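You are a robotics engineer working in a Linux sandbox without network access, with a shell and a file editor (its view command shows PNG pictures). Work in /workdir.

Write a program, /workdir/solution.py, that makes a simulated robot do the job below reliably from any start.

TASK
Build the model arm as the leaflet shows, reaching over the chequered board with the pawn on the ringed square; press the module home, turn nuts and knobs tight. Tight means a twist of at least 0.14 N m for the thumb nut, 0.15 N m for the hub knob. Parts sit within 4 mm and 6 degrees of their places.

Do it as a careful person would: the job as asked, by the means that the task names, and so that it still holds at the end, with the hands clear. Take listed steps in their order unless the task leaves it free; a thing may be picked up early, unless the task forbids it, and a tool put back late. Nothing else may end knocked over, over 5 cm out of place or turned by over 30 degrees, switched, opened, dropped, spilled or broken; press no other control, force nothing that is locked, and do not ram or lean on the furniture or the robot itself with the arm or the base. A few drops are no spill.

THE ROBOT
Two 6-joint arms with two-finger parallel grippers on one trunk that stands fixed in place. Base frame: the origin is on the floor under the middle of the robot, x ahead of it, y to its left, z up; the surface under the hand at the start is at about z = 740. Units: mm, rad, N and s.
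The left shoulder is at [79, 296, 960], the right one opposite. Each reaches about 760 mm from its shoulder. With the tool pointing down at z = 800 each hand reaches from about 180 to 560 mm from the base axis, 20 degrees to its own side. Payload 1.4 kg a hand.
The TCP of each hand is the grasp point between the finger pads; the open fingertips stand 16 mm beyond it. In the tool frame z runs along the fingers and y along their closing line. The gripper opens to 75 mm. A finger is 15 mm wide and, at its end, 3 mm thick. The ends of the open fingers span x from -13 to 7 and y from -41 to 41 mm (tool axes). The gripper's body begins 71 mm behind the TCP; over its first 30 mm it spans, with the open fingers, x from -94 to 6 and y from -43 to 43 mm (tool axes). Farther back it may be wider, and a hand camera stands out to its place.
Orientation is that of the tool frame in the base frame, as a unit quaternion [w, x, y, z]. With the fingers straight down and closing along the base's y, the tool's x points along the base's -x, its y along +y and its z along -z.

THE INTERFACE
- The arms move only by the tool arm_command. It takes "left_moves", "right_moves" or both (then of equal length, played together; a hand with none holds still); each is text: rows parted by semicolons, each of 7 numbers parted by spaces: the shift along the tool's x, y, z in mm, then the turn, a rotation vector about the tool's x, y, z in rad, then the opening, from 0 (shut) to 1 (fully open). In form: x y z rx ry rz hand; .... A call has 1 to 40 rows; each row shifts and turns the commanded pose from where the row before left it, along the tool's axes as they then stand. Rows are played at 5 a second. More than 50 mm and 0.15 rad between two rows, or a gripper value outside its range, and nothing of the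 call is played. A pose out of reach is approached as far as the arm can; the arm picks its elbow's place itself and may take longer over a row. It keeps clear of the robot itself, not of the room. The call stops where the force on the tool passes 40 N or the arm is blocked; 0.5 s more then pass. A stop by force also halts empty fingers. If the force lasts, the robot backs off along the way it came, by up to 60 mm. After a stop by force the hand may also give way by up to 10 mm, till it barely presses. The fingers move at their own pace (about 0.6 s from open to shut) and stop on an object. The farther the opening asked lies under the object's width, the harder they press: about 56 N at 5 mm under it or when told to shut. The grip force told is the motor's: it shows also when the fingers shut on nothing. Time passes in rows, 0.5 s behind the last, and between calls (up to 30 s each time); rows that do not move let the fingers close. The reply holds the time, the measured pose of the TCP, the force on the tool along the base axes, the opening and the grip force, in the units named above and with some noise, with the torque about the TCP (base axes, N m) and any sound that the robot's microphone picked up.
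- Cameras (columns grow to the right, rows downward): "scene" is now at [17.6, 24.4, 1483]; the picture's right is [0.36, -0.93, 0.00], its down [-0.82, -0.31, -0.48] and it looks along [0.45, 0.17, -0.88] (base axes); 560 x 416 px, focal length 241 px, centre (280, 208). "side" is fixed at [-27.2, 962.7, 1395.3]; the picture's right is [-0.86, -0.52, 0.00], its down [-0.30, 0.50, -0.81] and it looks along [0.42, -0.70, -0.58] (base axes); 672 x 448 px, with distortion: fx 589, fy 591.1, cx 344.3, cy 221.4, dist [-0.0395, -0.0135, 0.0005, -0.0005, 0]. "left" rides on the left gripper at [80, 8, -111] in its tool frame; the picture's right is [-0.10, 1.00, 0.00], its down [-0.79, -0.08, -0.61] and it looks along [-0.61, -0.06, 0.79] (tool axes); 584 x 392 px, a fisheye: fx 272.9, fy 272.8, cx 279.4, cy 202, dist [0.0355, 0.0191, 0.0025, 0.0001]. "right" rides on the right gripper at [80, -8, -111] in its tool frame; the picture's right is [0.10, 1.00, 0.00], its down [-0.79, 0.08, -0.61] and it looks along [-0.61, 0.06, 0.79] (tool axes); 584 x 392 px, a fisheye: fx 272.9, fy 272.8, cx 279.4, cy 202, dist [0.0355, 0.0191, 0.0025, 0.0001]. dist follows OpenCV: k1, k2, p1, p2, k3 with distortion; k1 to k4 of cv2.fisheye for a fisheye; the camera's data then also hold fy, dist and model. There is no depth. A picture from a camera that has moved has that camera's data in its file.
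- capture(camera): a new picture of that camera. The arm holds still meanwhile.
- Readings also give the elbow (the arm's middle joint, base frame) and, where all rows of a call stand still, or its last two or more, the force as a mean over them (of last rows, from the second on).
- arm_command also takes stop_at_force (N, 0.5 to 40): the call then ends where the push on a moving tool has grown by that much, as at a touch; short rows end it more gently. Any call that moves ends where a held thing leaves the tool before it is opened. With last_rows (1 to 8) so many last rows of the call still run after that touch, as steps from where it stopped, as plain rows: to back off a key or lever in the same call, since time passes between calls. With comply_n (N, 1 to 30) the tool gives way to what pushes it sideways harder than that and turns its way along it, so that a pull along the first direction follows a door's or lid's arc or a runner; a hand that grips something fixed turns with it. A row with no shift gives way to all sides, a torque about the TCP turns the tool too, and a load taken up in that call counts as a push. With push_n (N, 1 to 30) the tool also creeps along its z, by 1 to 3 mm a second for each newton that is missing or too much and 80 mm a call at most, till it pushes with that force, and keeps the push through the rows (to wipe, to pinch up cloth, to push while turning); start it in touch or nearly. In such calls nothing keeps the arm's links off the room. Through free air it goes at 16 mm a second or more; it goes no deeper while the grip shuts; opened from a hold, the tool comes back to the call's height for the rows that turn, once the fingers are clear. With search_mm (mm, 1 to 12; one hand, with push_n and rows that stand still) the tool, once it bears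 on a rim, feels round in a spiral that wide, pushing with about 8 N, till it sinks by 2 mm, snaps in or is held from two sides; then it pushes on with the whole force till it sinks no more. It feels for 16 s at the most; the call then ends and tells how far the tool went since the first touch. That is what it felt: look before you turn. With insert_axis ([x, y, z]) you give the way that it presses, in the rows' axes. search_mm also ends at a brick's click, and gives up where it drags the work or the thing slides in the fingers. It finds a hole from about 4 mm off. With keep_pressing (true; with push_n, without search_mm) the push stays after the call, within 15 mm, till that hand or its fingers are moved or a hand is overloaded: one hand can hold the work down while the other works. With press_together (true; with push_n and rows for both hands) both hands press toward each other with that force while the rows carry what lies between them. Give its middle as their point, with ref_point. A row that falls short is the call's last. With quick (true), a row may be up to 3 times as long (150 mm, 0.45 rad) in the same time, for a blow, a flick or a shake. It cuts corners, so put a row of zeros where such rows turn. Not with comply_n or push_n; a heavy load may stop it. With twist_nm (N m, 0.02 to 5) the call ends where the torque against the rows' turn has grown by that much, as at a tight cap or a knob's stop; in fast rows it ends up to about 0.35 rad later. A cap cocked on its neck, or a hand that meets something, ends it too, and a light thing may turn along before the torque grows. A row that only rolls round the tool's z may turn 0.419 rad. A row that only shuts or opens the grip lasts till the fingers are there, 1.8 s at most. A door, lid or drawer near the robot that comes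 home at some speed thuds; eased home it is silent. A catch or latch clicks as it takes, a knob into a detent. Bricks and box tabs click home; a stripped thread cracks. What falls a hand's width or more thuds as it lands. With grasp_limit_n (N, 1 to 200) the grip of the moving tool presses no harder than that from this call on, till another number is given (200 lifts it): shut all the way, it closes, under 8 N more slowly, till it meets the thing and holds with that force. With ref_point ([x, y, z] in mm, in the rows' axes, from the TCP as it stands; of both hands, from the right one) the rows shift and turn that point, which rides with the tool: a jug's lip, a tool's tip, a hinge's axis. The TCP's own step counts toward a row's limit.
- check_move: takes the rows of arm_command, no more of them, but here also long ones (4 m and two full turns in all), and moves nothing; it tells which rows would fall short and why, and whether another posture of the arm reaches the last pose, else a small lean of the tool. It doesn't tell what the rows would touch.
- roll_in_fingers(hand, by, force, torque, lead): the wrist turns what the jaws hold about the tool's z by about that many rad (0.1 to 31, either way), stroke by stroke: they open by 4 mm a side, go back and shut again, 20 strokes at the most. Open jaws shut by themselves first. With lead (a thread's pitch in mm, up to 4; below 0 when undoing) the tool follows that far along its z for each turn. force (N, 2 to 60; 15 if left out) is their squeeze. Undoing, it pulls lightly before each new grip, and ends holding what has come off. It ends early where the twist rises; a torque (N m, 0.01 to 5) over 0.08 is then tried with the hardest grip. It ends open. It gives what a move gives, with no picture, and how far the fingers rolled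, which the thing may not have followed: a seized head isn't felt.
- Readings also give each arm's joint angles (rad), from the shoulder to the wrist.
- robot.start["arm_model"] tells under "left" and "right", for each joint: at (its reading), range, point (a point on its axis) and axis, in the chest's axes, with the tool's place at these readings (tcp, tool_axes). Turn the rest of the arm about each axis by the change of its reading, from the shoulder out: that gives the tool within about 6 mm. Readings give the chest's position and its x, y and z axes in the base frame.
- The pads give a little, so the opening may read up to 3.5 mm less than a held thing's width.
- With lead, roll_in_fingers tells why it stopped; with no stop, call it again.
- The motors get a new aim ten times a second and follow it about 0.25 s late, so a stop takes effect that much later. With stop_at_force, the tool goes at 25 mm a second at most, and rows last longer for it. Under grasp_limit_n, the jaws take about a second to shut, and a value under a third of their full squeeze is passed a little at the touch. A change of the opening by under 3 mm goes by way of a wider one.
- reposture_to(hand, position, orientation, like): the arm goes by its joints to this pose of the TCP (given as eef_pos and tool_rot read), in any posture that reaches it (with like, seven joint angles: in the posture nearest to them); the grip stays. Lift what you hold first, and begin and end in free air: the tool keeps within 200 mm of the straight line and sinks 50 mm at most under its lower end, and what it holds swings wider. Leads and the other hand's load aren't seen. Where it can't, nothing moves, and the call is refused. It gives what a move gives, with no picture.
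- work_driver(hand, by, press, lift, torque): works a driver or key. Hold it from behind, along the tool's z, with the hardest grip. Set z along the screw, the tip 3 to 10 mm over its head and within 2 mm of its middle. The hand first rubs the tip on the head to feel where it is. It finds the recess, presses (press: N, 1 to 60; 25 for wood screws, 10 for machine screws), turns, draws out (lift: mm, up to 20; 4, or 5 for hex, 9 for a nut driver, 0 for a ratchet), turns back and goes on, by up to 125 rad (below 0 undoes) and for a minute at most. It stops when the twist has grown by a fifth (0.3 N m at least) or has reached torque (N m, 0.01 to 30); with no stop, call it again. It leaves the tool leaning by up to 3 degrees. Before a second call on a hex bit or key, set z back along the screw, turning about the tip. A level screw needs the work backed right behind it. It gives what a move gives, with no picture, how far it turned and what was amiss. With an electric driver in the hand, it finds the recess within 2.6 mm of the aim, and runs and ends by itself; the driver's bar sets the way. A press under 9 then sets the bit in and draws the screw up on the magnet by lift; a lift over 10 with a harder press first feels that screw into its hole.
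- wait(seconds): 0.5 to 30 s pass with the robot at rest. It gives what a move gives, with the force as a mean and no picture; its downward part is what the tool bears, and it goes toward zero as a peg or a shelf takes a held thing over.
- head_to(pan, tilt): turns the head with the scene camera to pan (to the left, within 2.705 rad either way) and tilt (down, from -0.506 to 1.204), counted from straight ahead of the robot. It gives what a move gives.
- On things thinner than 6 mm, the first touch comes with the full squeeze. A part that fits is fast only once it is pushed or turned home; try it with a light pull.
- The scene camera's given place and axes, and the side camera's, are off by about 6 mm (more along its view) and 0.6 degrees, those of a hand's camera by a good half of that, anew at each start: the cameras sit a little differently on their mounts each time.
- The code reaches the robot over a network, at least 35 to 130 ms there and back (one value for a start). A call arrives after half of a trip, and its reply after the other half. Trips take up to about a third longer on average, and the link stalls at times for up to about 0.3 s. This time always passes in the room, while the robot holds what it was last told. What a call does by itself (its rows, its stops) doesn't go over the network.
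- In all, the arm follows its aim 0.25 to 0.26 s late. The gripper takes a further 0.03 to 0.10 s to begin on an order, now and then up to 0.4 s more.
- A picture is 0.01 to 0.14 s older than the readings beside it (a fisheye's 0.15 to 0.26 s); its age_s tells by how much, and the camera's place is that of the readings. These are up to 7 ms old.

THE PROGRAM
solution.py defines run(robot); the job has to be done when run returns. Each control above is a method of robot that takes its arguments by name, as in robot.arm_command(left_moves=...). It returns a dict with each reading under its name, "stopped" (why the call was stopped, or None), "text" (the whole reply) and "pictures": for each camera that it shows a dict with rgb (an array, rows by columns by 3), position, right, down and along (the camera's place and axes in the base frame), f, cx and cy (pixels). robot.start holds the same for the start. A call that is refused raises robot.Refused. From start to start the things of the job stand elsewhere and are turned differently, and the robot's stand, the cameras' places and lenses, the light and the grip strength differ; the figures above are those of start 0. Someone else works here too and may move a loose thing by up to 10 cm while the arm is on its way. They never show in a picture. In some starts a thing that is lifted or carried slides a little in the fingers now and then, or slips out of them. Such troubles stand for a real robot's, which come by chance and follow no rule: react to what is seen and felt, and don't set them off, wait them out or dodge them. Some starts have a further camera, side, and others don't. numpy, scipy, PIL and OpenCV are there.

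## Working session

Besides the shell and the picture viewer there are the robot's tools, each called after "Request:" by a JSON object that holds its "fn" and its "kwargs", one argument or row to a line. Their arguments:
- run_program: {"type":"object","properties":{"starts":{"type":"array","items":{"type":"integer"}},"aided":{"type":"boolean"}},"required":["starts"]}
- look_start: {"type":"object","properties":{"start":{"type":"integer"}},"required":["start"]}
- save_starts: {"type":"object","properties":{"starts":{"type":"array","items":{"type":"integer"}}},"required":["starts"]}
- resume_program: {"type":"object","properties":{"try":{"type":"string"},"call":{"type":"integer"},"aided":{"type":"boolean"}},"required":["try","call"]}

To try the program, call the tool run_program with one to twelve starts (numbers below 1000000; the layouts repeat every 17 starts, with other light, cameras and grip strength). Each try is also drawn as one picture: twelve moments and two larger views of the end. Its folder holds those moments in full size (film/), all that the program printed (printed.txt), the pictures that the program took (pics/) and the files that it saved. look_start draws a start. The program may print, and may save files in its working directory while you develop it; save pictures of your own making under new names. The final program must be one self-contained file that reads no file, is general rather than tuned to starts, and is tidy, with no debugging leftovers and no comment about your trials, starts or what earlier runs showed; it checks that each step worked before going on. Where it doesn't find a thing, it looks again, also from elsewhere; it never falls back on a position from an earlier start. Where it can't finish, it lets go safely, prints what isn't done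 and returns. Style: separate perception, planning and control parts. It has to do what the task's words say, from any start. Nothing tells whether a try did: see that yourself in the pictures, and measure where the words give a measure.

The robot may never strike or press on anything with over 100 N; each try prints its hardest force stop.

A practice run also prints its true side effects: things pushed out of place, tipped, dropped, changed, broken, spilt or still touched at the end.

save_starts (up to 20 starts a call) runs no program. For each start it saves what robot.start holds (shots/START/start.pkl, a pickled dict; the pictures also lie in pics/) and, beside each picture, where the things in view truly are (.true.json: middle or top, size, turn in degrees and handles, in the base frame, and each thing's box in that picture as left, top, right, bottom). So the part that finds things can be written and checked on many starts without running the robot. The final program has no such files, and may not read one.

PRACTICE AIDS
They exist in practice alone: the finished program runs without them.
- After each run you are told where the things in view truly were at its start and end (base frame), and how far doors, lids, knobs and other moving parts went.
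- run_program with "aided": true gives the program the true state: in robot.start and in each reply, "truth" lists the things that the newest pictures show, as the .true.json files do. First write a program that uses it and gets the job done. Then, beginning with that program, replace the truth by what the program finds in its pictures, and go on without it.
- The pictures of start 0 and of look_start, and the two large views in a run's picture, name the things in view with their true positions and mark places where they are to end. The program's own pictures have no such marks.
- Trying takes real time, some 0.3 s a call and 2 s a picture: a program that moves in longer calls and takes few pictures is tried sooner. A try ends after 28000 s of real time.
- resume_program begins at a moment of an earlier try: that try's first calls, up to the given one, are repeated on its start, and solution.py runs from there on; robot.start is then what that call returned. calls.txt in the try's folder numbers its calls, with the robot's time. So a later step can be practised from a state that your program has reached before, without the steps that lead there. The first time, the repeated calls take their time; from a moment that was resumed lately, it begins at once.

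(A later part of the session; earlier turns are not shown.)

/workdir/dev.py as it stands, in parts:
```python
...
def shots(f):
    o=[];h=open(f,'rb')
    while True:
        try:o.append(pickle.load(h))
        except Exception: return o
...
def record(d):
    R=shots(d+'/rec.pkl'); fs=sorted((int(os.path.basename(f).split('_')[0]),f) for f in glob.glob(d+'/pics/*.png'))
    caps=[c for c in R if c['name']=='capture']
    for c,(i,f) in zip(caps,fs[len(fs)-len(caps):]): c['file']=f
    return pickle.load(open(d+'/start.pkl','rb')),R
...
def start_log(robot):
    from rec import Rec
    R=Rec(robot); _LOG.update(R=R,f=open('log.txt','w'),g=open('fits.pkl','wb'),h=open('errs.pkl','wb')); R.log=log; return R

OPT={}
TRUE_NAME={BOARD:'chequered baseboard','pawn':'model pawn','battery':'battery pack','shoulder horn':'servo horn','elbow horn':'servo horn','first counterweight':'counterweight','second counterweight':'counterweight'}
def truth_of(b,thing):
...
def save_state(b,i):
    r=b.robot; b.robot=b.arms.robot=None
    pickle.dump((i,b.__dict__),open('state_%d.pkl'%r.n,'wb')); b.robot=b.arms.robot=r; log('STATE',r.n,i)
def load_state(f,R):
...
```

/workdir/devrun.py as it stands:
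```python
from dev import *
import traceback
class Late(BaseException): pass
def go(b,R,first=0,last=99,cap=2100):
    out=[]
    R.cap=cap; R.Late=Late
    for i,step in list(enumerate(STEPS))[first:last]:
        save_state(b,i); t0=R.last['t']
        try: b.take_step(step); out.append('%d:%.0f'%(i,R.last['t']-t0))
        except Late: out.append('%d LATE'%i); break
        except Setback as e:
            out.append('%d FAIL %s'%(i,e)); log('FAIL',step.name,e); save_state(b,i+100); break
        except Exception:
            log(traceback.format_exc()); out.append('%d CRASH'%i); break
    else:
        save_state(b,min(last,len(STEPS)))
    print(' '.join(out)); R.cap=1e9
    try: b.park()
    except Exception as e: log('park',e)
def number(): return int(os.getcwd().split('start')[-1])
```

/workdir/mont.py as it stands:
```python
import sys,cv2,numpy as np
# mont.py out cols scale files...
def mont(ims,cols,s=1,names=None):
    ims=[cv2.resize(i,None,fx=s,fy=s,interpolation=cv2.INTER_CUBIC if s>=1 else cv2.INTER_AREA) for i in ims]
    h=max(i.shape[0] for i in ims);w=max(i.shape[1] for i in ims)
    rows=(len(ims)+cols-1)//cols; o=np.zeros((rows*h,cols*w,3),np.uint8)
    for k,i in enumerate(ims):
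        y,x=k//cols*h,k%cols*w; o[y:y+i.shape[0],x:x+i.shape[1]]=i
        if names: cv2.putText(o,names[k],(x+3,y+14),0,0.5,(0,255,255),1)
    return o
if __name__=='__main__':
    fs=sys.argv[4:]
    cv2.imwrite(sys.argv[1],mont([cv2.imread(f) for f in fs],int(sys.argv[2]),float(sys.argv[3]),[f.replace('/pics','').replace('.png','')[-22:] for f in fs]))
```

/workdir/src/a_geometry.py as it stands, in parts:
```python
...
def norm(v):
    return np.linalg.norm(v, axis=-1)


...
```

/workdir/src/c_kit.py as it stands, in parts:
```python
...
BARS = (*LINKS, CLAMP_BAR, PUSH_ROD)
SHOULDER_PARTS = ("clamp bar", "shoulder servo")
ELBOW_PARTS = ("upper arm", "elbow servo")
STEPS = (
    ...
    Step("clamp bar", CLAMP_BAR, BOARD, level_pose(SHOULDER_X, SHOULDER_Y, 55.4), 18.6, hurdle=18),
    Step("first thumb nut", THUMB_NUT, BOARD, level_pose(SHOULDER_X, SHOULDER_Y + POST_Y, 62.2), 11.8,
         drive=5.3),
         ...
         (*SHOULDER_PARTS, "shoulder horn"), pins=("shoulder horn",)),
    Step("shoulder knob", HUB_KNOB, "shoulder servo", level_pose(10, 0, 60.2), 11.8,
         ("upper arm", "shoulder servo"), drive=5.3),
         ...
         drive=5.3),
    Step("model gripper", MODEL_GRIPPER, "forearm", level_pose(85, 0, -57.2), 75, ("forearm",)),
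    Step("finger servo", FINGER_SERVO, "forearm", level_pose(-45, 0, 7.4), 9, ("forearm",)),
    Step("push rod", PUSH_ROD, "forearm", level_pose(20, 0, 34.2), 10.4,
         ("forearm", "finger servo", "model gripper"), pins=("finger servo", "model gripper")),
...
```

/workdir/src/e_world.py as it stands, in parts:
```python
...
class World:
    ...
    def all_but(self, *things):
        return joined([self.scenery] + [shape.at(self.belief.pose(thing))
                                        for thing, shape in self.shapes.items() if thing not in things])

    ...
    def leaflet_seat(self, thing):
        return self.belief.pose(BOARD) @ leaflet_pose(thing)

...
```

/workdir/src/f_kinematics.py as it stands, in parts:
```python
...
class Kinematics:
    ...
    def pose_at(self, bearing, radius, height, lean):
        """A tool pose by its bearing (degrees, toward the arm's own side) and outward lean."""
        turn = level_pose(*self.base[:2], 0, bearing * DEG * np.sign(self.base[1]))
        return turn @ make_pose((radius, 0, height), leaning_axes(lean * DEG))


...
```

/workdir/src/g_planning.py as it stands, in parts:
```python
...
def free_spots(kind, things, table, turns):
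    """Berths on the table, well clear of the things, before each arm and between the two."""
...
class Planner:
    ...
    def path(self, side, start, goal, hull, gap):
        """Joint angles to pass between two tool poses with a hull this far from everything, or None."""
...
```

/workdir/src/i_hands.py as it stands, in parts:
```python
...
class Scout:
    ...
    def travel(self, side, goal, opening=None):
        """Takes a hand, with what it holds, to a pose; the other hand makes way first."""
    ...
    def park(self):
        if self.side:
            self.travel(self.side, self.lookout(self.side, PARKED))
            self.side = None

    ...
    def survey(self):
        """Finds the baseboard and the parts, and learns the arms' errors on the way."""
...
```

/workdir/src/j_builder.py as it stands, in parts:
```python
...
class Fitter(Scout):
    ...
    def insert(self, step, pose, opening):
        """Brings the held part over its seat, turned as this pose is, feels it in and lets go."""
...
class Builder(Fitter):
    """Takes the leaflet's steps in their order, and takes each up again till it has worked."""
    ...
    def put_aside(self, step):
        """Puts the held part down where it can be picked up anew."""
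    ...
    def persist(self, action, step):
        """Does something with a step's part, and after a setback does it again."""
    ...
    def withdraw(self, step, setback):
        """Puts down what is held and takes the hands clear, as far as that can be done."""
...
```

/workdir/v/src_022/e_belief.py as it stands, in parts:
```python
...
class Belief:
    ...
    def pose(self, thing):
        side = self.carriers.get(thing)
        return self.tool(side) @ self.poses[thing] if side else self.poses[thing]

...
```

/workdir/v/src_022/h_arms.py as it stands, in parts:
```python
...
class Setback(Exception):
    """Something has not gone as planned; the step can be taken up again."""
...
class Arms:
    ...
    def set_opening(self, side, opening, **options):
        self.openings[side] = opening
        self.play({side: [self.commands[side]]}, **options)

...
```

```bash
cd /workdir; cat > t70.py <<'EOF'
from dev import *
import dev
dev.log=lambda *a: print(*a)
d='runs/014_start11'
start,R=record(d)
fits=shots(d+'/fits.pkl')
print([f for f in sorted(glob.glob(d+'/state*'))])
print([(n,t) for n,t,*_ in fits if 530<n<545])
EOF
python t70.py; grep -n "SETBACK\|found\|STATE" runs/014_start11/log.txt | head -30; cat show.py; cat fake.py | head -80
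```

```text
['runs/014_start11/state_105.pkl', 'runs/014_start11/state_133.pkl', 'runs/014_start11/state_156.pkl', 'runs/014_start11/state_175.pkl', 'runs/014_start11/state_34.pkl', 'runs/014_start11/state_409.pkl', 'runs/014_start11/state_52.pkl', 'runs/014_start11/state_522.pkl']
[(535, 'baseboard'), (537, 'baseboard'), (539, 'baseboard'), (541, 'baseboard'), (543, 'baseboard')]
22:34 t45 STATE 34 0
42:52 t90 STATE 52 1
95:105 t169 STATE 105 2
99:107 t174 SETBACK driver board the part is not where it was
103:114 t186 found driver board [289.5 357.9 740.0]
124:133 t210 STATE 133 3
150:156 t248 STATE 156 4
171:175 t278 STATE 175 5
259:265 t432 SETBACK clamp bar the part does not go in
351:364 t597 SETBACK clamp bar the part does not go in
392:409 t663 STATE 409 6
494:522 t957 STATE 522 7
503:531 t971 SETBACK second thumb nut stopped in row 8 (left hand): the held thing left the tool; the commanded pose is now the measured one
525:576 t1055 SETBACK second thumb nut the part is nowhere to be seen
547:621 t1146 found second thumb nut [478.1 325.7 740.0]
551:624 t1156 SETBACK second thumb nut the part is not where it was
574:668 t1240 SETBACK second thumb nut the part is nowhere to be seen
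596:713 t1331 SETBACK second thumb nut the part is nowhere to be seen
"""show.py RUN out call[:thing] ... : zoomed overlays of the logged fits"""
from dev import *
if os.path.exists("v/show.png"): os.remove("v/show.png")
d='runs/'+sys.argv[1]; start,R=record(d); F=shots(d+'/fits.pkl')
SH={s.name:s.kind.shape for s in STEPS}|{BOARD:BASEBOARD.shape,STAND:STAND_SHAPE}
ims=[]
for a in sys.argv[2:]:
    n,th,*h=a.split(':'); n=int(n)
    c=[c for c in R if c['n']==n][0]; k,p=picture(d,c)
    fs=[f for f in F if f[0]==n]
    f=[f for f in fs if f[1].startswith(th)][-1]
    v=View(p,f[2]); v.hand=Shape(f[5])
    shapes=[SH[g[1]].at(f[2]@inverse(g[2])@g[3]) for g in fs]
    px=v.project(SH[f[1]].at(f[3]).corners); cc=(px.min(0)+px.max(0))/2; hh=float(h[0]) if h else np.ptp(px,axis=0).max()/2+25
    ims.append(overlay(v,[Shape(edges=np.zeros((0,10)))],size=330,box_=(*cc,hh)))
    ims.append(overlay(v,shapes,joined(shapes),size=330,box_=(*cc,hh)))
rows=[np.vstack(ims[i:i+2]) for i in range(0,len(ims),2)]
cv2.imwrite('v/show.png',np.hstack(rows))
"""A kinematic stand-in that replays survey pictures, to catch coding slips."""
from dev import *
import dev
class Fake:
    Refused=RuntimeError
    def __init__(s,n):
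        s.d='runs/006_start%d'%n; s.start,s.R=record(s.d); s.r=dict(s.start); s.K={k:Kinematics(s.start['arm_model'][k],make_pose(s.start['chest position'])) for k in SIDES}
        s.C={k:quaternion_pose(s.r[k+'_eef_pos'],s.r[k+'_tool_rot']) for k in SIDES}; s.w=0; s.pics=0; s.calls=0
    def head_to(s,**k): return s.r
    def capture(s,camera): s.pics+=1; return {'pictures':{camera:picture(s.d,s.R[2])[1] if camera=='scene' else s.start['pictures'][camera]}}
    def arm_command(s,**kw):
        r=dict(s.r,stopped=None,text='heard: snap',pictures={}); s.calls+=1
        for k in SIDES:
            if k+'_moves' in kw:
                rows=[np.array(x.split(),float) for x in kw[k+'_moves'].split(';')]; assert len(rows)<=40
                for x in rows:
                    assert norm(x[:3])<=50 and norm(x[3:6])<=.15*(1+2*(kw.get('quick',0))) and 0<=x[6]<=1; s.C[k]=s.C[k]@make_pose(x[:3],rotation(x[3:6])); q=s.K[k].joints(s.C[k])
                    if not ((q>s.K[k].limits[:,0]-[0,0,.11,0,0,0])&(q<s.K[k].limits[:,1])).all(): print('LIMIT',q)
                r[k+'_eef_pos']=s.C[k][:3,3]; r[k+'_joint angles']=np.insert(q,2,0); r[k+'_gripper_width']=max(x[6]*75,s.w); r[k+'_torque']=[0,0,.3]
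        if 'twist_nm' in kw:
            s.k=getattr(s,'k',0)+1
            if s.k%6 in (5,0): r['stopped']='torque grew'
        r['t']+=len(rows)*.2+.6; s.r=r; return r
if __name__=='__main__':
  for n in map(int,sys.argv[1:]):
    f=Fake(n); b=Builder(f); t0=time.time(); w=b.world
    for s in SIDES: w.mount_camera(s,f.start['pictures'][s],75)
    b.arms.sweep({s:b.lookout(s,PARKED) for s in SIDES})
    B,L,F,cl,w.table=pickle.load(open('v/found%d.pkl'%n,'rb')); w.add(BOARD,BASEBOARD.shape,B,on_table(1,1)); w.scenery=LEAFLET_SHAPE.at(L)+Shape(cl); dev.find_parts=lambda *a:[(getattr(dev,k),P) for k,P in F]; dev.TableMap=lambda *a:0; w.find([],STEPS)
    dev.locate=lambda v,s,p,c,*a,**k:Fit(p,c*.5,.9,1000,0); dev.log=lambda *a:print(*a[:4]) if a[0] in("SETBACK","== fetch"," rake?") else 0
    def pick(step,t,p=b.pick): f.w=t.grip.width-1; p(step,t)
    b.pick=pick
    for st in STEPS:
        try: b.take_step(st)
        except Setback as e: print(n,st.name,e); break
    print(n,'t',f.r['t'],f.pics,f.calls,'cpu',time.time()-t0); dev.locate=locate
```

```bash
cd /workdir; cat > solution.py <<'EOF'
import sys; sys.path.insert(0,'/workdir')
from devrun import *
PLAN={19:('pawn','first thumb nut'),20:('module','finger servo'),21:('shoulder servo','shoulder knob'),23:('model gripper','battery'),24:('first thumb nut','model gripper'),25:('first counterweight','pawn'),26:('elbow servo','driver board'),27:('shoulder horn','module')}
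def run(robot):
    R=start_log(robot); b=Builder(R); b.survey(); save_state(b,0); n=number(); R.cap=650; R.Late=Late
    try:
        if n%17==5:
            st=STEP_OF['push rod']; b.persist(b.fetch,st); print('rod',b.belief.pose('push rod')[:3,3]); b.park(); return
        b.world.seat=lambda step,f=b.world.seat: f(step) if step is STOWING else b.world.leaflet_seat(step.name)
        b.insert=lambda step,*a,f=b.insert: f(step,*a) if step is STOWING else b.put_aside(step)
        todo=set(PLAN[n])
        def pick(step,t,f=b.pick):
            f(step,t)
            if step.name in todo:
                todo.remove(step.name); s=b.side
                spot=min(free_spots(BATTERY,b.world.all_but(step.name),b.world.table,4),key=lambda x:norm(x.pose[:2,3]-(380,280*(1 if s=='left' else -1)))).pose[:3,3]
                arm=b.arms.kinematics[s]; o=spot-arm.base
                T=arm.pose_at(np.arctan2(o[1],o[0])/DEG*np.sign(arm.base[1]),norm(o[:2]),810+60*(step.kind is MODEL_GRIPPER),38)
                b.travel(s,T); b.arms.set_opening(s,70); b.arms.set_opening(s,0); save_state(b,1)
                raise Setback('dropped on purpose')
        b.pick=pick
        for name in PLAN[n]:
            t0=R.last['t']
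            try: b.persist(b.place,STEP_OF[name]); print(name,'ok',round(R.last['t']-t0))
            except Setback as e: print(name,'FAIL',e); b.withdraw(STEP_OF[name],e)
        b.park()
    except Late: print('late')
    except Exception: print(traceback.format_exc()[-900:])
EOF
sed -i 's/    pickle.dump((i,b.__dict__),open/    pickle.dump((i,_plain(b)),open/' dev.py
cat >> dev.py <<'EOF'
def _plain(b):
    import copy
    d={k:v for k,v in b.__dict__.items() if not callable(v)}; w=copy.copy(b.world); w.__dict__={k:v for k,v in w.__dict__.items() if not callable(v)}; d['world']=w; return d
EOF
python -c "import solution"
```

```text
(no output)
```

Request:
{"fn": "run_program", "kwargs": {
  "starts": [5,22,39,56,19,20,21,23,24,25,26,27],
  "aided": true
}}

```text
start 5: the program ran to its end; ended at 111 s after 55 calls; force stops 0; side effects: none; picture: runs/023_start5/film.png
truly, at the start (base frame, mm): chequered baseboard middle [551.0, 35.0, 777.0], turned -91.0 degrees; model pawn middle [383.0, 258.0, 752.0], turned -83.0 degrees; driver board middle [377.0, 424.0, 748.0], turned 7.0 degrees; battery pack middle [446.0, 316.0, 749.0], turned 28.0 degrees; shoulder servo middle [391.0, 157.0, 776.0], turned -34.0 degrees; clamp bar middle [447.0, 519.0, 743.0], turned 114.0 degrees; servo horn middle [373.0, 22.0, 748.0], turned -154.0 degrees; upper arm middle [580.0, 416.0, 763.0], turned -173.0 degrees; counterweight middle [395.0, -37.0, 747.0], turned -68.0 degrees; counterweight middle [396.0, -264.0, 747.0], turned -18.0 degrees; elbow servo middle [491.0, -254.0, 776.0], turned -139.0 degrees; servo horn middle [472.0, -163.0, 748.0], turned 148.0 degrees; forearm middle [447.0, -356.0, 749.0], turned -14.0 degrees; finger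 servo middle [484.0, -461.0, 758.0], turned -73.0 degrees; model gripper middle [583.0, -175.0, 799.0], turned -79.0 degrees; push rod middle [717.0, -6.0, 743.0], turned 99.0 degrees
truly, at the end (base frame, mm): chequered baseboard middle [551.0, 35.0, 777.0], turned -91.0 degrees; model pawn middle [383.0, 258.0, 752.0], turned -83.0 degrees; driver board middle [377.0, 424.0, 748.0], turned 7.0 degrees; battery pack middle [446.0, 316.0, 749.0], turned 28.0 degrees; shoulder servo middle [391.0, 157.0, 776.0], turned -34.0 degrees; clamp bar middle [447.0, 519.0, 743.0], turned 114.0 degrees; servo horn middle [373.0, 22.0, 748.0], turned -154.0 degrees; upper arm middle [580.0, 416.0, 763.0], turned -173.0 degrees; counterweight middle [395.0, -37.0, 747.0], turned -68.0 degrees; counterweight middle [396.0, -264.0, 747.0], turned -18.0 degrees; elbow servo middle [491.0, -254.0, 776.0], turned -139.0 degrees; servo horn middle [472.0, -163.0, 748.0], turned 148.0 degrees; forearm middle [447.0, -356.0, 749.0], turned -14.0 degrees; finger servo middle [484.0, -461.0, 758.0], turned -73.0 degrees; model gripper middle [583.0, -175.0, 799.0], turned -79.0 degrees; push rod middle [670.0, -28.0, 743.0], turned 97.0 degrees
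rod [671.54 -28.02 740.  ]

start 22: the program ran to its end; ended at 651 s after 301 calls; force stops 0; side effects: none; picture: runs/023_start22/film.png
truly, at the start (base frame, mm): chequered baseboard middle [551.0, 35.0, 777.0], turned -91.0 degrees; model pawn middle [383.0, 258.0, 752.0], turned -83.0 degrees; driver board middle [377.0, 424.0, 748.0], turned 7.0 degrees; battery pack middle [446.0, 316.0, 749.0], turned 28.0 degrees; shoulder servo middle [391.0, 157.0, 776.0], turned -34.0 degrees; clamp bar middle [447.0, 519.0, 743.0], turned 114.0 degrees; servo horn middle [373.0, 22.0, 748.0], turned -154.0 degrees; upper arm middle [580.0, 416.0, 763.0], turned -173.0 degrees; counterweight middle [395.0, -37.0, 747.0], turned -68.0 degrees; counterweight middle [396.0, -264.0, 747.0], turned -18.0 degrees; elbow servo middle [491.0, -254.0, 776.0], turned -139.0 degrees; servo horn middle [472.0, -163.0, 748.0], turned 148.0 degrees; forearm middle [447.0, -356.0, 749.0], turned -14.0 degrees; finger servo middle [484.0, -461.0, 758.0], turned -73.0 degrees; model gripper middle [583.0, -175.0, 799.0], turned -79.0 degrees; push rod middle [717.0, -6.0, 743.0], turned 99.0 degrees
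truly, at the end (base frame, mm): chequered baseboard middle [550.0, 35.0, 777.0], turned -92.0 degrees; model pawn middle [383.0, 258.0, 752.0], turned -83.0 degrees; driver board middle [377.0, 424.0, 748.0], turned 7.0 degrees; battery pack middle [446.0, 316.0, 749.0], turned 28.0 degrees; shoulder servo middle [391.0, 157.0, 776.0], turned -34.0 degrees; clamp bar middle [447.0, 519.0, 743.0], turned 114.0 degrees; servo horn middle [373.0, 22.0, 748.0], turned -154.0 degrees; upper arm middle [580.0, 416.0, 763.0], turned -173.0 degrees; counterweight middle [395.0, -37.0, 747.0], turned -68.0 degrees; counterweight middle [396.0, -264.0, 747.0], turned -18.0 degrees; elbow servo middle [491.0, -254.0, 776.0], turned -139.0 degrees; servo horn middle [472.0, -163.0, 748.0], turned 148.0 degrees; forearm middle [447.0, -356.0, 749.0], turned -14.0 degrees; finger servo middle [484.0, -461.0, 758.0], turned -73.0 degrees; model gripper middle [583.0, -175.0, 799.0], turned -79.0 degrees; push rod middle [653.0, -46.0, 743.0], turned 91.0 degrees
late

start 39: the program ran to its end; ended at 106 s after 55 calls; force stops 0; side effects: none; picture: runs/023_start39/film.png
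truly, at the start (base frame, mm): chequered baseboard middle [551.0, 35.0, 777.0], turned -91.0 degrees; model pawn middle [383.0, 258.0, 752.0], turned -83.0 degrees; driver board middle [377.0, 424.0, 748.0], turned 7.0 degrees; battery pack middle [446.0, 316.0, 749.0], turned 28.0 degrees; shoulder servo middle [391.0, 157.0, 776.0], turned -34.0 degrees; clamp bar middle [447.0, 519.0, 743.0], turned 114.0 degrees; servo horn middle [373.0, 22.0, 748.0], turned -154.0 degrees; upper arm middle [580.0, 416.0, 763.0], turned -173.0 degrees; counterweight middle [395.0, -37.0, 747.0], turned -68.0 degrees; counterweight middle [396.0, -264.0, 747.0], turned -18.0 degrees; elbow servo middle [491.0, -254.0, 776.0], turned -139.0 degrees; servo horn middle [472.0, -163.0, 748.0], turned 148.0 degrees; forearm middle [447.0, -356.0, 749.0], turned -14.0 degrees; finger servo middle [484.0, -461.0, 758.0], turned -73.0 degrees; model gripper middle [583.0, -175.0, 799.0], turned -79.0 degrees; push rod middle [717.0, -6.0, 743.0], turned 99.0 degrees
truly, at the end (base frame, mm): chequered baseboard middle [551.0, 35.0, 777.0], turned -91.0 degrees; model pawn middle [383.0, 258.0, 752.0], turned -83.0 degrees; driver board middle [377.0, 424.0, 748.0], turned 7.0 degrees; battery pack middle [446.0, 316.0, 749.0], turned 28.0 degrees; shoulder servo middle [391.0, 157.0, 776.0], turned -34.0 degrees; clamp bar middle [447.0, 519.0, 743.0], turned 114.0 degrees; servo horn middle [373.0, 22.0, 748.0], turned -154.0 degrees; upper arm middle [580.0, 416.0, 763.0], turned -173.0 degrees; counterweight middle [395.0, -37.0, 747.0], turned -68.0 degrees; counterweight middle [396.0, -264.0, 747.0], turned -18.0 degrees; elbow servo middle [491.0, -254.0, 776.0], turned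 -139.0 degrees; servo horn middle [472.0, -163.0, 748.0], turned 148.0 degrees; forearm middle [447.0, -356.0, 749.0], turned -14.0 degrees; finger servo middle [484.0, -461.0, 758.0], turned -73.0 degrees; model gripper middle [583.0, -175.0, 799.0], turned -79.0 degrees; push rod middle [669.0, -27.0, 743.0], turned 99.0 degrees
rod [669.86 -28.07 740.  ]

start 56: the program ran to its end; ended at 651 s after 299 calls; force stops 0; side effects: none; picture: runs/023_start56/film.png
truly, at the start (base frame, mm): chequered baseboard middle [551.0, 35.0, 777.0], turned -91.0 degrees; model pawn middle [383.0, 258.0, 752.0], turned -83.0 degrees; driver board middle [377.0, 424.0, 748.0], turned 7.0 degrees; battery pack middle [446.0, 316.0, 749.0], turned 28.0 degrees; shoulder servo middle [391.0, 157.0, 776.0], turned -34.0 degrees; clamp bar middle [447.0, 519.0, 743.0], turned 114.0 degrees; servo horn middle [373.0, 22.0, 748.0], turned -154.0 degrees; upper arm middle [580.0, 416.0, 763.0], turned -173.0 degrees; counterweight middle [395.0, -37.0, 747.0], turned -68.0 degrees; counterweight middle [396.0, -264.0, 747.0], turned -18.0 degrees; elbow servo middle [491.0, -254.0, 776.0], turned -139.0 degrees; servo horn middle [472.0, -163.0, 748.0], turned 148.0 degrees; forearm middle [447.0, -356.0, 749.0], turned -14.0 degrees; finger servo middle [484.0, -461.0, 758.0], turned -73.0 degrees; model gripper middle [583.0, -175.0, 799.0], turned -79.0 degrees; push rod middle [717.0, -6.0, 743.0], turned 99.0 degrees
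truly, at the end (base frame, mm): chequered baseboard middle [550.0, 35.0, 777.0], turned -92.0 degrees; model pawn middle [383.0, 258.0, 752.0], turned -83.0 degrees; driver board middle [377.0, 424.0, 748.0], turned 7.0 degrees; battery pack middle [446.0, 316.0, 749.0], turned 28.0 degrees; shoulder servo middle [391.0, 157.0, 776.0], turned -34.0 degrees; clamp bar middle [447.0, 519.0, 743.0], turned 114.0 degrees; servo horn middle [373.0, 22.0, 748.0], turned -154.0 degrees; upper arm middle [580.0, 416.0, 763.0], turned -173.0 degrees; counterweight middle [395.0, -37.0, 747.0], turned -68.0 degrees; counterweight middle [396.0, -264.0, 747.0], turned -18.0 degrees; elbow servo middle [491.0, -254.0, 776.0], turned -139.0 degrees; servo horn middle [472.0, -163.0, 748.0], turned 148.0 degrees; forearm middle [447.0, -356.0, 749.0], turned -14.0 degrees; finger servo middle [484.0, -461.0, 758.0], turned -73.0 degrees; model gripper middle [583.0, -175.0, 799.0], turned -79.0 degrees; push rod middle [653.0, -43.0, 743.0], turned 90.0 degrees
late

start 19: the program ran to its end; ended at 284 s after 170 calls; force stops 0; side effects: none; picture: runs/023_start19/film.png
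truly, at the start (base frame, mm): chequered baseboard middle [490.0, 33.0, 777.0], turned -92.0 degrees; model pawn middle [349.0, 22.0, 752.0], turned -127.0 degrees; driver board middle [341.0, 274.0, 748.0], turned 156.0 degrees; battery pack middle [356.0, -198.0, 749.0], turned 141.0 degrees; shoulder servo middle [660.0, 153.0, 776.0], turned 145.0 degrees; clamp bar middle [534.0, 468.0, 743.0], turned -82.0 degrees; servo horn middle [664.0, 253.0, 748.0], turned 35.0 degrees; upper arm middle [679.0, 389.0, 763.0], turned 169.0 degrees; counterweight middle [536.0, -444.0, 747.0], turned -149.0 degrees; counterweight middle [338.0, -271.0, 747.0], turned -129.0 degrees; elbow servo middle [315.0, -109.0, 776.0], turned -114.0 degrees; servo horn middle [709.0, -168.0, 748.0], turned 48.0 degrees; forearm middle [391.0, -443.0, 749.0], turned 149.0 degrees; finger servo middle [416.0, -251.0, 758.0], turned 109.0 degrees; model gripper middle [560.0, -235.0, 799.0], turned -80.0 degrees; push rod middle [643.0, -4.0, 743.0], turned 78.0 degrees
truly, at the end (base frame, mm): chequered baseboard middle [490.0, 33.0, 777.0], turned -92.0 degrees; model pawn middle [368.0, 0.0, 752.0], turned -63.0 degrees; driver board middle [341.0, 274.0, 748.0], turned 156.0 degrees; battery pack middle [356.0, -198.0, 749.0], turned 141.0 degrees; shoulder servo middle [660.0, 153.0, 776.0], turned 145.0 degrees; clamp bar middle [534.0, 468.0, 743.0], turned -82.0 degrees; servo horn middle [664.0, 253.0, 748.0], turned 35.0 degrees; upper arm middle [679.0, 389.0, 763.0], turned 169.0 degrees; counterweight middle [536.0, -444.0, 747.0], turned -149.0 degrees; counterweight middle [338.0, -271.0, 747.0], turned -129.0 degrees; elbow servo middle [315.0, -109.0, 776.0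], turned -114.0 degrees; servo horn middle [709.0, -168.0, 748.0], turned 48.0 degrees; forearm middle [391.0, -443.0, 749.0], turned 149.0 degrees; finger servo middle [416.0, -251.0, 758.0], turned 109.0 degrees; model gripper middle [560.0, -235.0, 799.0], turned -80.0 degrees; push rod middle [643.0, -4.0, 743.0], turned 78.0 degrees
pawn ok 107
first thumb nut ok 127

start 20: the program ran to its end; ended at 191 s after 112 calls; force stops 0; side effects: none; picture: runs/023_start20/film.png
truly, at the start (base frame, mm): chequered baseboard middle [425.0, 174.0, 777.0], turned -91.0 degrees; model pawn middle [310.0, -27.0, 752.0], turned -160.0 degrees; driver board middle [291.0, 436.0, 748.0], turned 92.0 degrees; battery pack middle [243.0, 235.0, 749.0], turned -14.0 degrees; shoulder servo middle [497.0, 494.0, 776.0], turned -59.0 degrees; clamp bar middle [401.0, 397.0, 743.0], turned -99.0 degrees; servo horn middle [657.0, 527.0, 748.0], turned 170.0 degrees; upper arm middle [416.0, 555.0, 763.0], turned 0.0 degrees; counterweight middle [261.0, 89.0, 747.0], turned -55.0 degrees; counterweight middle [613.0, -166.0, 747.0], turned -147.0 degrees; elbow servo middle [585.0, -276.0, 776.0], turned 120.0 degrees; servo horn middle [559.0, 42.0, 748.0], turned -104.0 degrees; forearm middle [349.0, -140.0, 749.0], turned 68.0 degrees; finger servo middle [276.0, -170.0, 758.0], turned 34.0 degrees; model gripper middle [580.0, -63.0, 799.0], turned -113.0 degrees; push rod middle [572.0, 174.0, 743.0], turned -82.0 degrees
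truly, at the end (base frame, mm): chequered baseboard middle [425.0, 174.0, 777.0], turned -91.0 degrees; model pawn middle [310.0, -27.0, 752.0], turned -160.0 degrees; driver board middle [291.0, 436.0, 748.0], turned 92.0 degrees; battery pack middle [243.0, 235.0, 749.0], turned -14.0 degrees; shoulder servo middle [497.0, 494.0, 776.0], turned -59.0 degrees; clamp bar middle [401.0, 397.0, 743.0], turned -99.0 degrees; servo horn middle [657.0, 527.0, 748.0], turned 170.0 degrees; upper arm middle [416.0, 555.0, 763.0], turned 0.0 degrees; counterweight middle [261.0, 89.0, 747.0], turned -55.0 degrees; counterweight middle [613.0, -166.0, 747.0], turned -147.0 degrees; elbow servo middle [585.0, -276.0, 776.0], turned 120.0 degrees; servo horn middle [559.0, 42.0, 748.0], turned -104.0 degrees; forearm middle [349.0, -140.0, 749.0], turned 68.0 degrees; finger servo middle [400.0, -5.0, 758.0], turned 0.0 degrees; model gripper middle [580.0, -63.0, 799.0], turned -113.0 degrees; push rod middle [572.0, 174.0, 743.0], turned -82.0 degrees
module ok 75
finger servo ok 64

start 21: the program ran to its end; ended at 384 s after 186 calls; force stops 0; side effects: none; picture: runs/023_start21/film.png
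truly, at the start (base frame, mm): chequered baseboard middle [477.0, 163.0, 777.0], turned -91.0 degrees; model pawn middle [460.0, -191.0, 752.0], turned 63.0 degrees; driver board middle [312.0, 399.0, 748.0], turned -161.0 degrees; battery pack middle [277.0, 22.0, 749.0], turned 114.0 degrees; shoulder servo middle [251.0, 302.0, 776.0], turned -53.0 degrees; clamp bar middle [557.0, 571.0, 743.0], turned 8.0 degrees; servo horn middle [388.0, 380.0, 748.0], turned 141.0 degrees; upper arm middle [338.0, 573.0, 763.0], turned -2.0 degrees; counterweight middle [266.0, -113.0, 747.0], turned 38.0 degrees; counterweight middle [494.0, -118.0, 747.0], turned 173.0 degrees; elbow servo middle [333.0, -71.0, 776.0], turned -68.0 degrees; servo horn middle [433.0, -72.0, 748.0], turned 174.0 degrees; forearm middle [335.0, -230.0, 749.0], turned 3.0 degrees; finger servo middle [386.0, -107.0, 758.0], turned -63.0 degrees; model gripper middle [514.0, -53.0, 799.0], turned -93.0 degrees; push rod middle [479.0, 456.0, 743.0], turned -173.0 degrees
truly, at the end (base frame, mm): chequered baseboard middle [477.0, 163.0, 777.0], turned -91.0 degrees; model pawn middle [460.0, -191.0, 752.0], turned 63.0 degrees; driver board middle [312.0, 399.0, 748.0], turned -161.0 degrees; battery pack middle [277.0, 22.0, 749.0], turned 114.0 degrees; shoulder servo middle [336.0, 280.0, 776.0], turned 0.0 degrees; clamp bar middle [557.0, 571.0, 743.0], turned 8.0 degrees; servo horn middle [388.0, 380.0, 748.0], turned 141.0 degrees; upper arm middle [338.0, 573.0, 763.0], turned -2.0 degrees; counterweight middle [266.0, -113.0, 747.0], turned 38.0 degrees; counterweight middle [494.0, -118.0, 747.0], turned 173.0 degrees; elbow servo middle [333.0, -71.0, 776.0], turned -68.0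 degrees; servo horn middle [433.0, -72.0, 748.0], turned 174.0 degrees; forearm middle [335.0, -230.0, 749.0], turned 3.0 degrees; finger servo middle [386.0, -107.0, 758.0], turned -63.0 degrees; model gripper middle [514.0, -53.0, 799.0], turned -93.0 degrees; push rod middle [479.0, 456.0, 743.0], turned -173.0 degrees
shoulder servo ok 232
shoulder knob ok 97

start 23: the program ran to its end; ended at 260 s after 134 calls; force stops 0; side effects: none; picture: runs/023_start23/film.png
truly, at the start (base frame, mm): chequered baseboard middle [437.0, 130.0, 777.0], turned -90.0 degrees; model pawn middle [439.0, -193.0, 752.0], turned 159.0 degrees; driver board middle [273.0, 341.0, 748.0], turned 93.0 degrees; battery pack middle [261.0, 173.0, 749.0], turned -76.0 degrees; shoulder servo middle [591.0, 233.0, 776.0], turned 54.0 degrees; clamp bar middle [346.0, 624.0, 743.0], turned 155.0 degrees; servo horn middle [457.0, 592.0, 748.0], turned -85.0 degrees; upper arm middle [442.0, 490.0, 763.0], turned -1.0 degrees; counterweight middle [351.0, -253.0, 747.0], turned 162.0 degrees; counterweight middle [250.0, 8.0, 747.0], turned 37.0 degrees; elbow servo middle [339.0, -155.0, 776.0], turned 164.0 degrees; servo horn middle [364.0, -68.0, 748.0], turned 29.0 degrees; forearm middle [555.0, -313.0, 749.0], turned 1.0 degrees; finger servo middle [278.0, -100.0, 758.0], turned 1.0 degrees; model gripper middle [454.0, -87.0, 799.0], turned -108.0 degrees; push rod middle [579.0, 44.0, 743.0], turned -92.0 degrees
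truly, at the end (base frame, mm): chequered baseboard middle [437.0, 130.0, 777.0], turned -90.0 degrees; model pawn middle [439.0, -193.0, 752.0], turned 159.0 degrees; driver board middle [272.0, 341.0, 748.0], turned 94.0 degrees; battery pack middle [406.0, 335.0, 749.0], turned 180.0 degrees; shoulder servo middle [591.0, 233.0, 776.0], turned 54.0 degrees; clamp bar middle [346.0, 624.0, 743.0], turned 155.0 degrees; servo horn middle [457.0, 592.0, 748.0], turned -85.0 degrees; upper arm middle [442.0, 490.0, 763.0], turned -1.0 degrees; counterweight middle [351.0, -253.0, 747.0], turned 162.0 degrees; counterweight middle [250.0, 8.0, 747.0], turned 37.0 degrees; elbow servo middle [339.0, -155.0, 776.0], turned 164.0 degrees; servo horn middle [364.0, -68.0, 748.0], turned 29.0 degrees; forearm middle [555.0, -313.0, 749.0], turned 1.0 degrees; finger servo middle [278.0, -100.0, 758.0], turned 1.0 degrees; model gripper middle [456.0, -86.0, 799.0], turned -108.0 degrees; push rod middle [579.0, 44.0, 743.0], turned -92.0 degrees
model gripper ok 146
battery ok 64

start 24: the program ran to its end; ended at 187 s after 107 calls; force stops 0; side effects: none; picture: runs/023_start24/film.png
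truly, at the start (base frame, mm): chequered baseboard middle [463.0, 55.0, 777.0], turned -87.0 degrees; model pawn middle [464.0, -185.0, 752.0], turned 76.0 degrees; driver board middle [262.0, 331.0, 748.0], turned -98.0 degrees; battery pack middle [288.0, 163.0, 749.0], turned 90.0 degrees; shoulder servo middle [233.0, 227.0, 776.0], turned 32.0 degrees; clamp bar middle [471.0, 332.0, 743.0], turned -54.0 degrees; servo horn middle [360.0, 267.0, 748.0], turned 9.0 degrees; upper arm middle [396.0, 442.0, 763.0], turned -167.0 degrees; counterweight middle [274.0, -133.0, 747.0], turned -171.0 degrees; counterweight middle [246.0, -233.0, 747.0], turned 122.0 degrees; elbow servo middle [402.0, -176.0, 776.0], turned -42.0 degrees; servo horn middle [312.0, -311.0, 748.0], turned -10.0 degrees; forearm middle [432.0, -354.0, 749.0], turned -3.0 degrees; finger servo middle [559.0, -248.0, 758.0], turned 158.0 degrees; model gripper middle [548.0, -184.0, 799.0], turned -87.0 degrees; push rod middle [616.0, -95.0, 743.0], turned -89.0 degrees
truly, at the end (base frame, mm): chequered baseboard middle [463.0, 55.0, 777.0], turned -87.0 degrees; model pawn middle [464.0, -185.0, 752.0], turned 76.0 degrees; driver board middle [262.0, 331.0, 748.0], turned -98.0 degrees; battery pack middle [288.0, 163.0, 749.0], turned 90.0 degrees; shoulder servo middle [233.0, 227.0, 776.0], turned 32.0 degrees; clamp bar middle [471.0, 332.0, 743.0], turned -54.0 degrees; servo horn middle [360.0, 267.0, 748.0], turned 9.0 degrees; upper arm middle [396.0, 442.0, 763.0], turned -167.0 degrees; counterweight middle [274.0, -133.0, 747.0], turned -171.0 degrees; counterweight middle [246.0, -233.0, 747.0], turned 122.0 degrees; elbow servo middle [402.0, -176.0, 776.0], turned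 -42.0 degrees; servo horn middle [315.0, -316.0, 748.0], turned -5.0 degrees; forearm middle [432.0, -354.0, 749.0], turned -3.0 degrees; finger servo middle [559.0, -248.0, 758.0], turned 158.0 degrees; model gripper middle [312.0, -278.0, 749.0], turned -56.0 degrees; push rod middle [616.0, -95.0, 743.0], turned -89.0 degrees
first thumb nut ok 68
model gripper FAIL no hand can take it to its place

start 25: the program ran to its end; ended at 350 s after 197 calls; force stops 0; side effects: none; picture: runs/023_start25/film.png
truly, at the start (base frame, mm): chequered baseboard middle [511.0, -12.0, 777.0], turned -91.0 degrees; model pawn middle [308.0, -176.0, 752.0], turned -82.0 degrees; driver board middle [364.0, 327.0, 748.0], turned 137.0 degrees; battery pack middle [314.0, -53.0, 749.0], turned 32.0 degrees; shoulder servo middle [312.0, 241.0, 776.0], turned 73.0 degrees; clamp bar middle [301.0, 103.0, 743.0], turned -133.0 degrees; servo horn middle [512.0, 309.0, 748.0], turned -148.0 degrees; upper arm middle [523.0, 471.0, 763.0], turned 67.0 degrees; counterweight middle [483.0, -312.0, 747.0], turned 61.0 degrees; counterweight middle [371.0, -212.0, 747.0], turned -166.0 degrees; elbow servo middle [499.0, -220.0, 776.0], turned -105.0 degrees; servo horn middle [392.0, -277.0, 748.0], turned -89.0 degrees; forearm middle [376.0, -448.0, 749.0], turned 165.0 degrees; finger servo middle [428.0, -232.0, 758.0], turned 87.0 degrees; model gripper middle [627.0, -250.0, 799.0], turned -98.0 degrees; push rod middle [655.0, 68.0, 743.0], turned 86.0 degrees
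truly, at the end (base frame, mm): chequered baseboard middle [511.0, -12.0, 777.0], turned -91.0 degrees; model pawn middle [349.0, -283.0, 752.0], turned 81.0 degrees; driver board middle [364.0, 327.0, 748.0], turned 137.0 degrees; battery pack middle [314.0, -53.0, 749.0], turned 32.0 degrees; shoulder servo middle [312.0, 241.0, 776.0], turned 73.0 degrees; clamp bar middle [301.0, 103.0, 743.0], turned -133.0 degrees; servo horn middle [512.0, 309.0, 748.0], turned -148.0 degrees; upper arm middle [523.0, 471.0, 763.0], turned 67.0 degrees; counterweight middle [483.0, -312.0, 747.0], turned 61.0 degrees; counterweight middle [340.0, 0.0, 747.0], turned -157.0 degrees; elbow servo middle [500.0, -216.0, 776.0], turned -104.0 degrees; servo horn middle [467.0, -273.0, 748.0], turned -110.0 degrees; forearm middle [376.0, -448.0, 749.0], turned 165.0 degrees; finger servo middle [428.0, -232.0, 758.0], turned 87.0 degrees; model gripper middle [627.0, -250.0, 799.0], turned -98.0 degrees; push rod middle [655.0, 68.0, 743.0], turned 86.0 degrees
first counterweight ok 97
pawn ok 204

start 26: the program ran to its end; ended at 236 s after 129 calls; force stops 0; side effects: none; picture: runs/023_start26/film.png
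truly, at the start (base frame, mm): chequered baseboard middle [493.0, 36.0, 777.0], turned -88.0 degrees; model pawn middle [359.0, 155.0, 752.0], turned -117.0 degrees; driver board middle [311.0, 282.0, 748.0], turned 113.0 degrees; battery pack middle [306.0, 125.0, 749.0], turned 10.0 degrees; shoulder servo middle [391.0, 240.0, 776.0], turned 65.0 degrees; clamp bar middle [539.0, 297.0, 743.0], turned 137.0 degrees; servo horn middle [647.0, 172.0, 748.0], turned 93.0 degrees; upper arm middle [528.0, 449.0, 763.0], turned -2.0 degrees; counterweight middle [335.0, -117.0, 747.0], turned 159.0 degrees; counterweight middle [386.0, -335.0, 747.0], turned -90.0 degrees; elbow servo middle [462.0, -255.0, 776.0], turned 77.0 degrees; servo horn middle [324.0, 49.0, 748.0], turned 90.0 degrees; forearm middle [428.0, -473.0, 749.0], turned -92.0 degrees; finger servo middle [677.0, -228.0, 758.0], turned -101.0 degrees; model gripper middle [555.0, -208.0, 799.0], turned -78.0 degrees; push rod middle [628.0, 5.0, 743.0], turned -98.0 degrees
truly, at the end (base frame, mm): chequered baseboard middle [493.0, 36.0, 777.0], turned -88.0 degrees; model pawn middle [359.0, 155.0, 752.0], turned -117.0 degrees; driver board middle [296.0, -53.0, 748.0], turned 0.0 degrees; battery pack middle [306.0, 125.0, 749.0], turned 10.0 degrees; shoulder servo middle [391.0, 240.0, 776.0], turned 65.0 degrees; clamp bar middle [539.0, 297.0, 743.0], turned 137.0 degrees; servo horn middle [647.0, 172.0, 748.0], turned 93.0 degrees; upper arm middle [528.0, 449.0, 763.0], turned -2.0 degrees; counterweight middle [335.0, -117.0, 747.0], turned 159.0 degrees; counterweight middle [386.0, -335.0, 747.0], turned -90.0 degrees; elbow servo middle [379.0, -274.0, 776.0], turned 60.0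 degrees; servo horn middle [324.0, 49.0, 748.0], turned 90.0 degrees; forearm middle [428.0, -473.0, 749.0], turned -92.0 degrees; finger servo middle [677.0, -228.0, 758.0], turned -101.0 degrees; model gripper middle [555.0, -208.0, 799.0], turned -78.0 degrees; push rod middle [628.0, 5.0, 743.0], turned -98.0 degrees
elbow servo ok 121
driver board ok 61

start 27: the program ran to its end; ended at 172 s after 109 calls; force stops 0; side effects: none; picture: runs/023_start27/film.png
truly, at the start (base frame, mm): chequered baseboard middle [437.0, -20.0, 777.0], turned -90.0 degrees; model pawn middle [435.0, -309.0, 752.0], turned 4.0 degrees; driver board middle [374.0, 253.0, 748.0], turned -90.0 degrees; battery pack middle [276.0, -122.0, 749.0], turned 97.0 degrees; shoulder servo middle [603.0, 271.0, 776.0], turned -174.0 degrees; clamp bar middle [486.0, 249.0, 743.0], turned 64.0 degrees; servo horn middle [600.0, 78.0, 748.0], turned -57.0 degrees; upper arm middle [362.0, 414.0, 763.0], turned 126.0 degrees; counterweight middle [389.0, -232.0, 747.0], turned 10.0 degrees; counterweight middle [290.0, 17.0, 747.0], turned 38.0 degrees; elbow servo middle [365.0, -370.0, 776.0], turned 35.0 degrees; servo horn middle [624.0, -16.0, 748.0], turned 24.0 degrees; forearm middle [316.0, -489.0, 749.0], turned 172.0 degrees; finger servo middle [255.0, -319.0, 758.0], turned 52.0 degrees; model gripper middle [505.0, -246.0, 799.0], turned -106.0 degrees; push rod middle [564.0, -59.0, 743.0], turned -89.0 degrees
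truly, at the end (base frame, mm): chequered baseboard middle [437.0, -20.0, 777.0], turned -90.0 degrees; model pawn middle [435.0, -309.0, 752.0], turned 4.0 degrees; driver board middle [374.0, 253.0, 748.0], turned -90.0 degrees; battery pack middle [276.0, -122.0, 749.0], turned 97.0 degrees; shoulder servo middle [603.0, 271.0, 776.0], turned -174.0 degrees; clamp bar middle [486.0, 249.0, 743.0], turned 64.0 degrees; servo horn middle [366.0, 319.0, 748.0], turned -93.0 degrees; upper arm middle [362.0, 414.0, 763.0], turned 126.0 degrees; counterweight middle [389.0, -232.0, 747.0], turned 10.0 degrees; counterweight middle [290.0, 17.0, 747.0], turned 38.0 degrees; elbow servo middle [365.0, -370.0, 776.0], turned 35.0 degrees; servo horn middle [624.0, -16.0, 748.0], turned 24.0 degrees; forearm middle [316.0, -489.0, 749.0], turned 172.0 degrees; finger servo middle [255.0, -319.0, 758.0], turned 52.0 degrees; model gripper middle [505.0, -246.0, 799.0], turned -106.0 degrees; push rod middle [564.0, -59.0, 743.0], turned -89.0 degrees
shoulder horn ok 74
module ok 50
```

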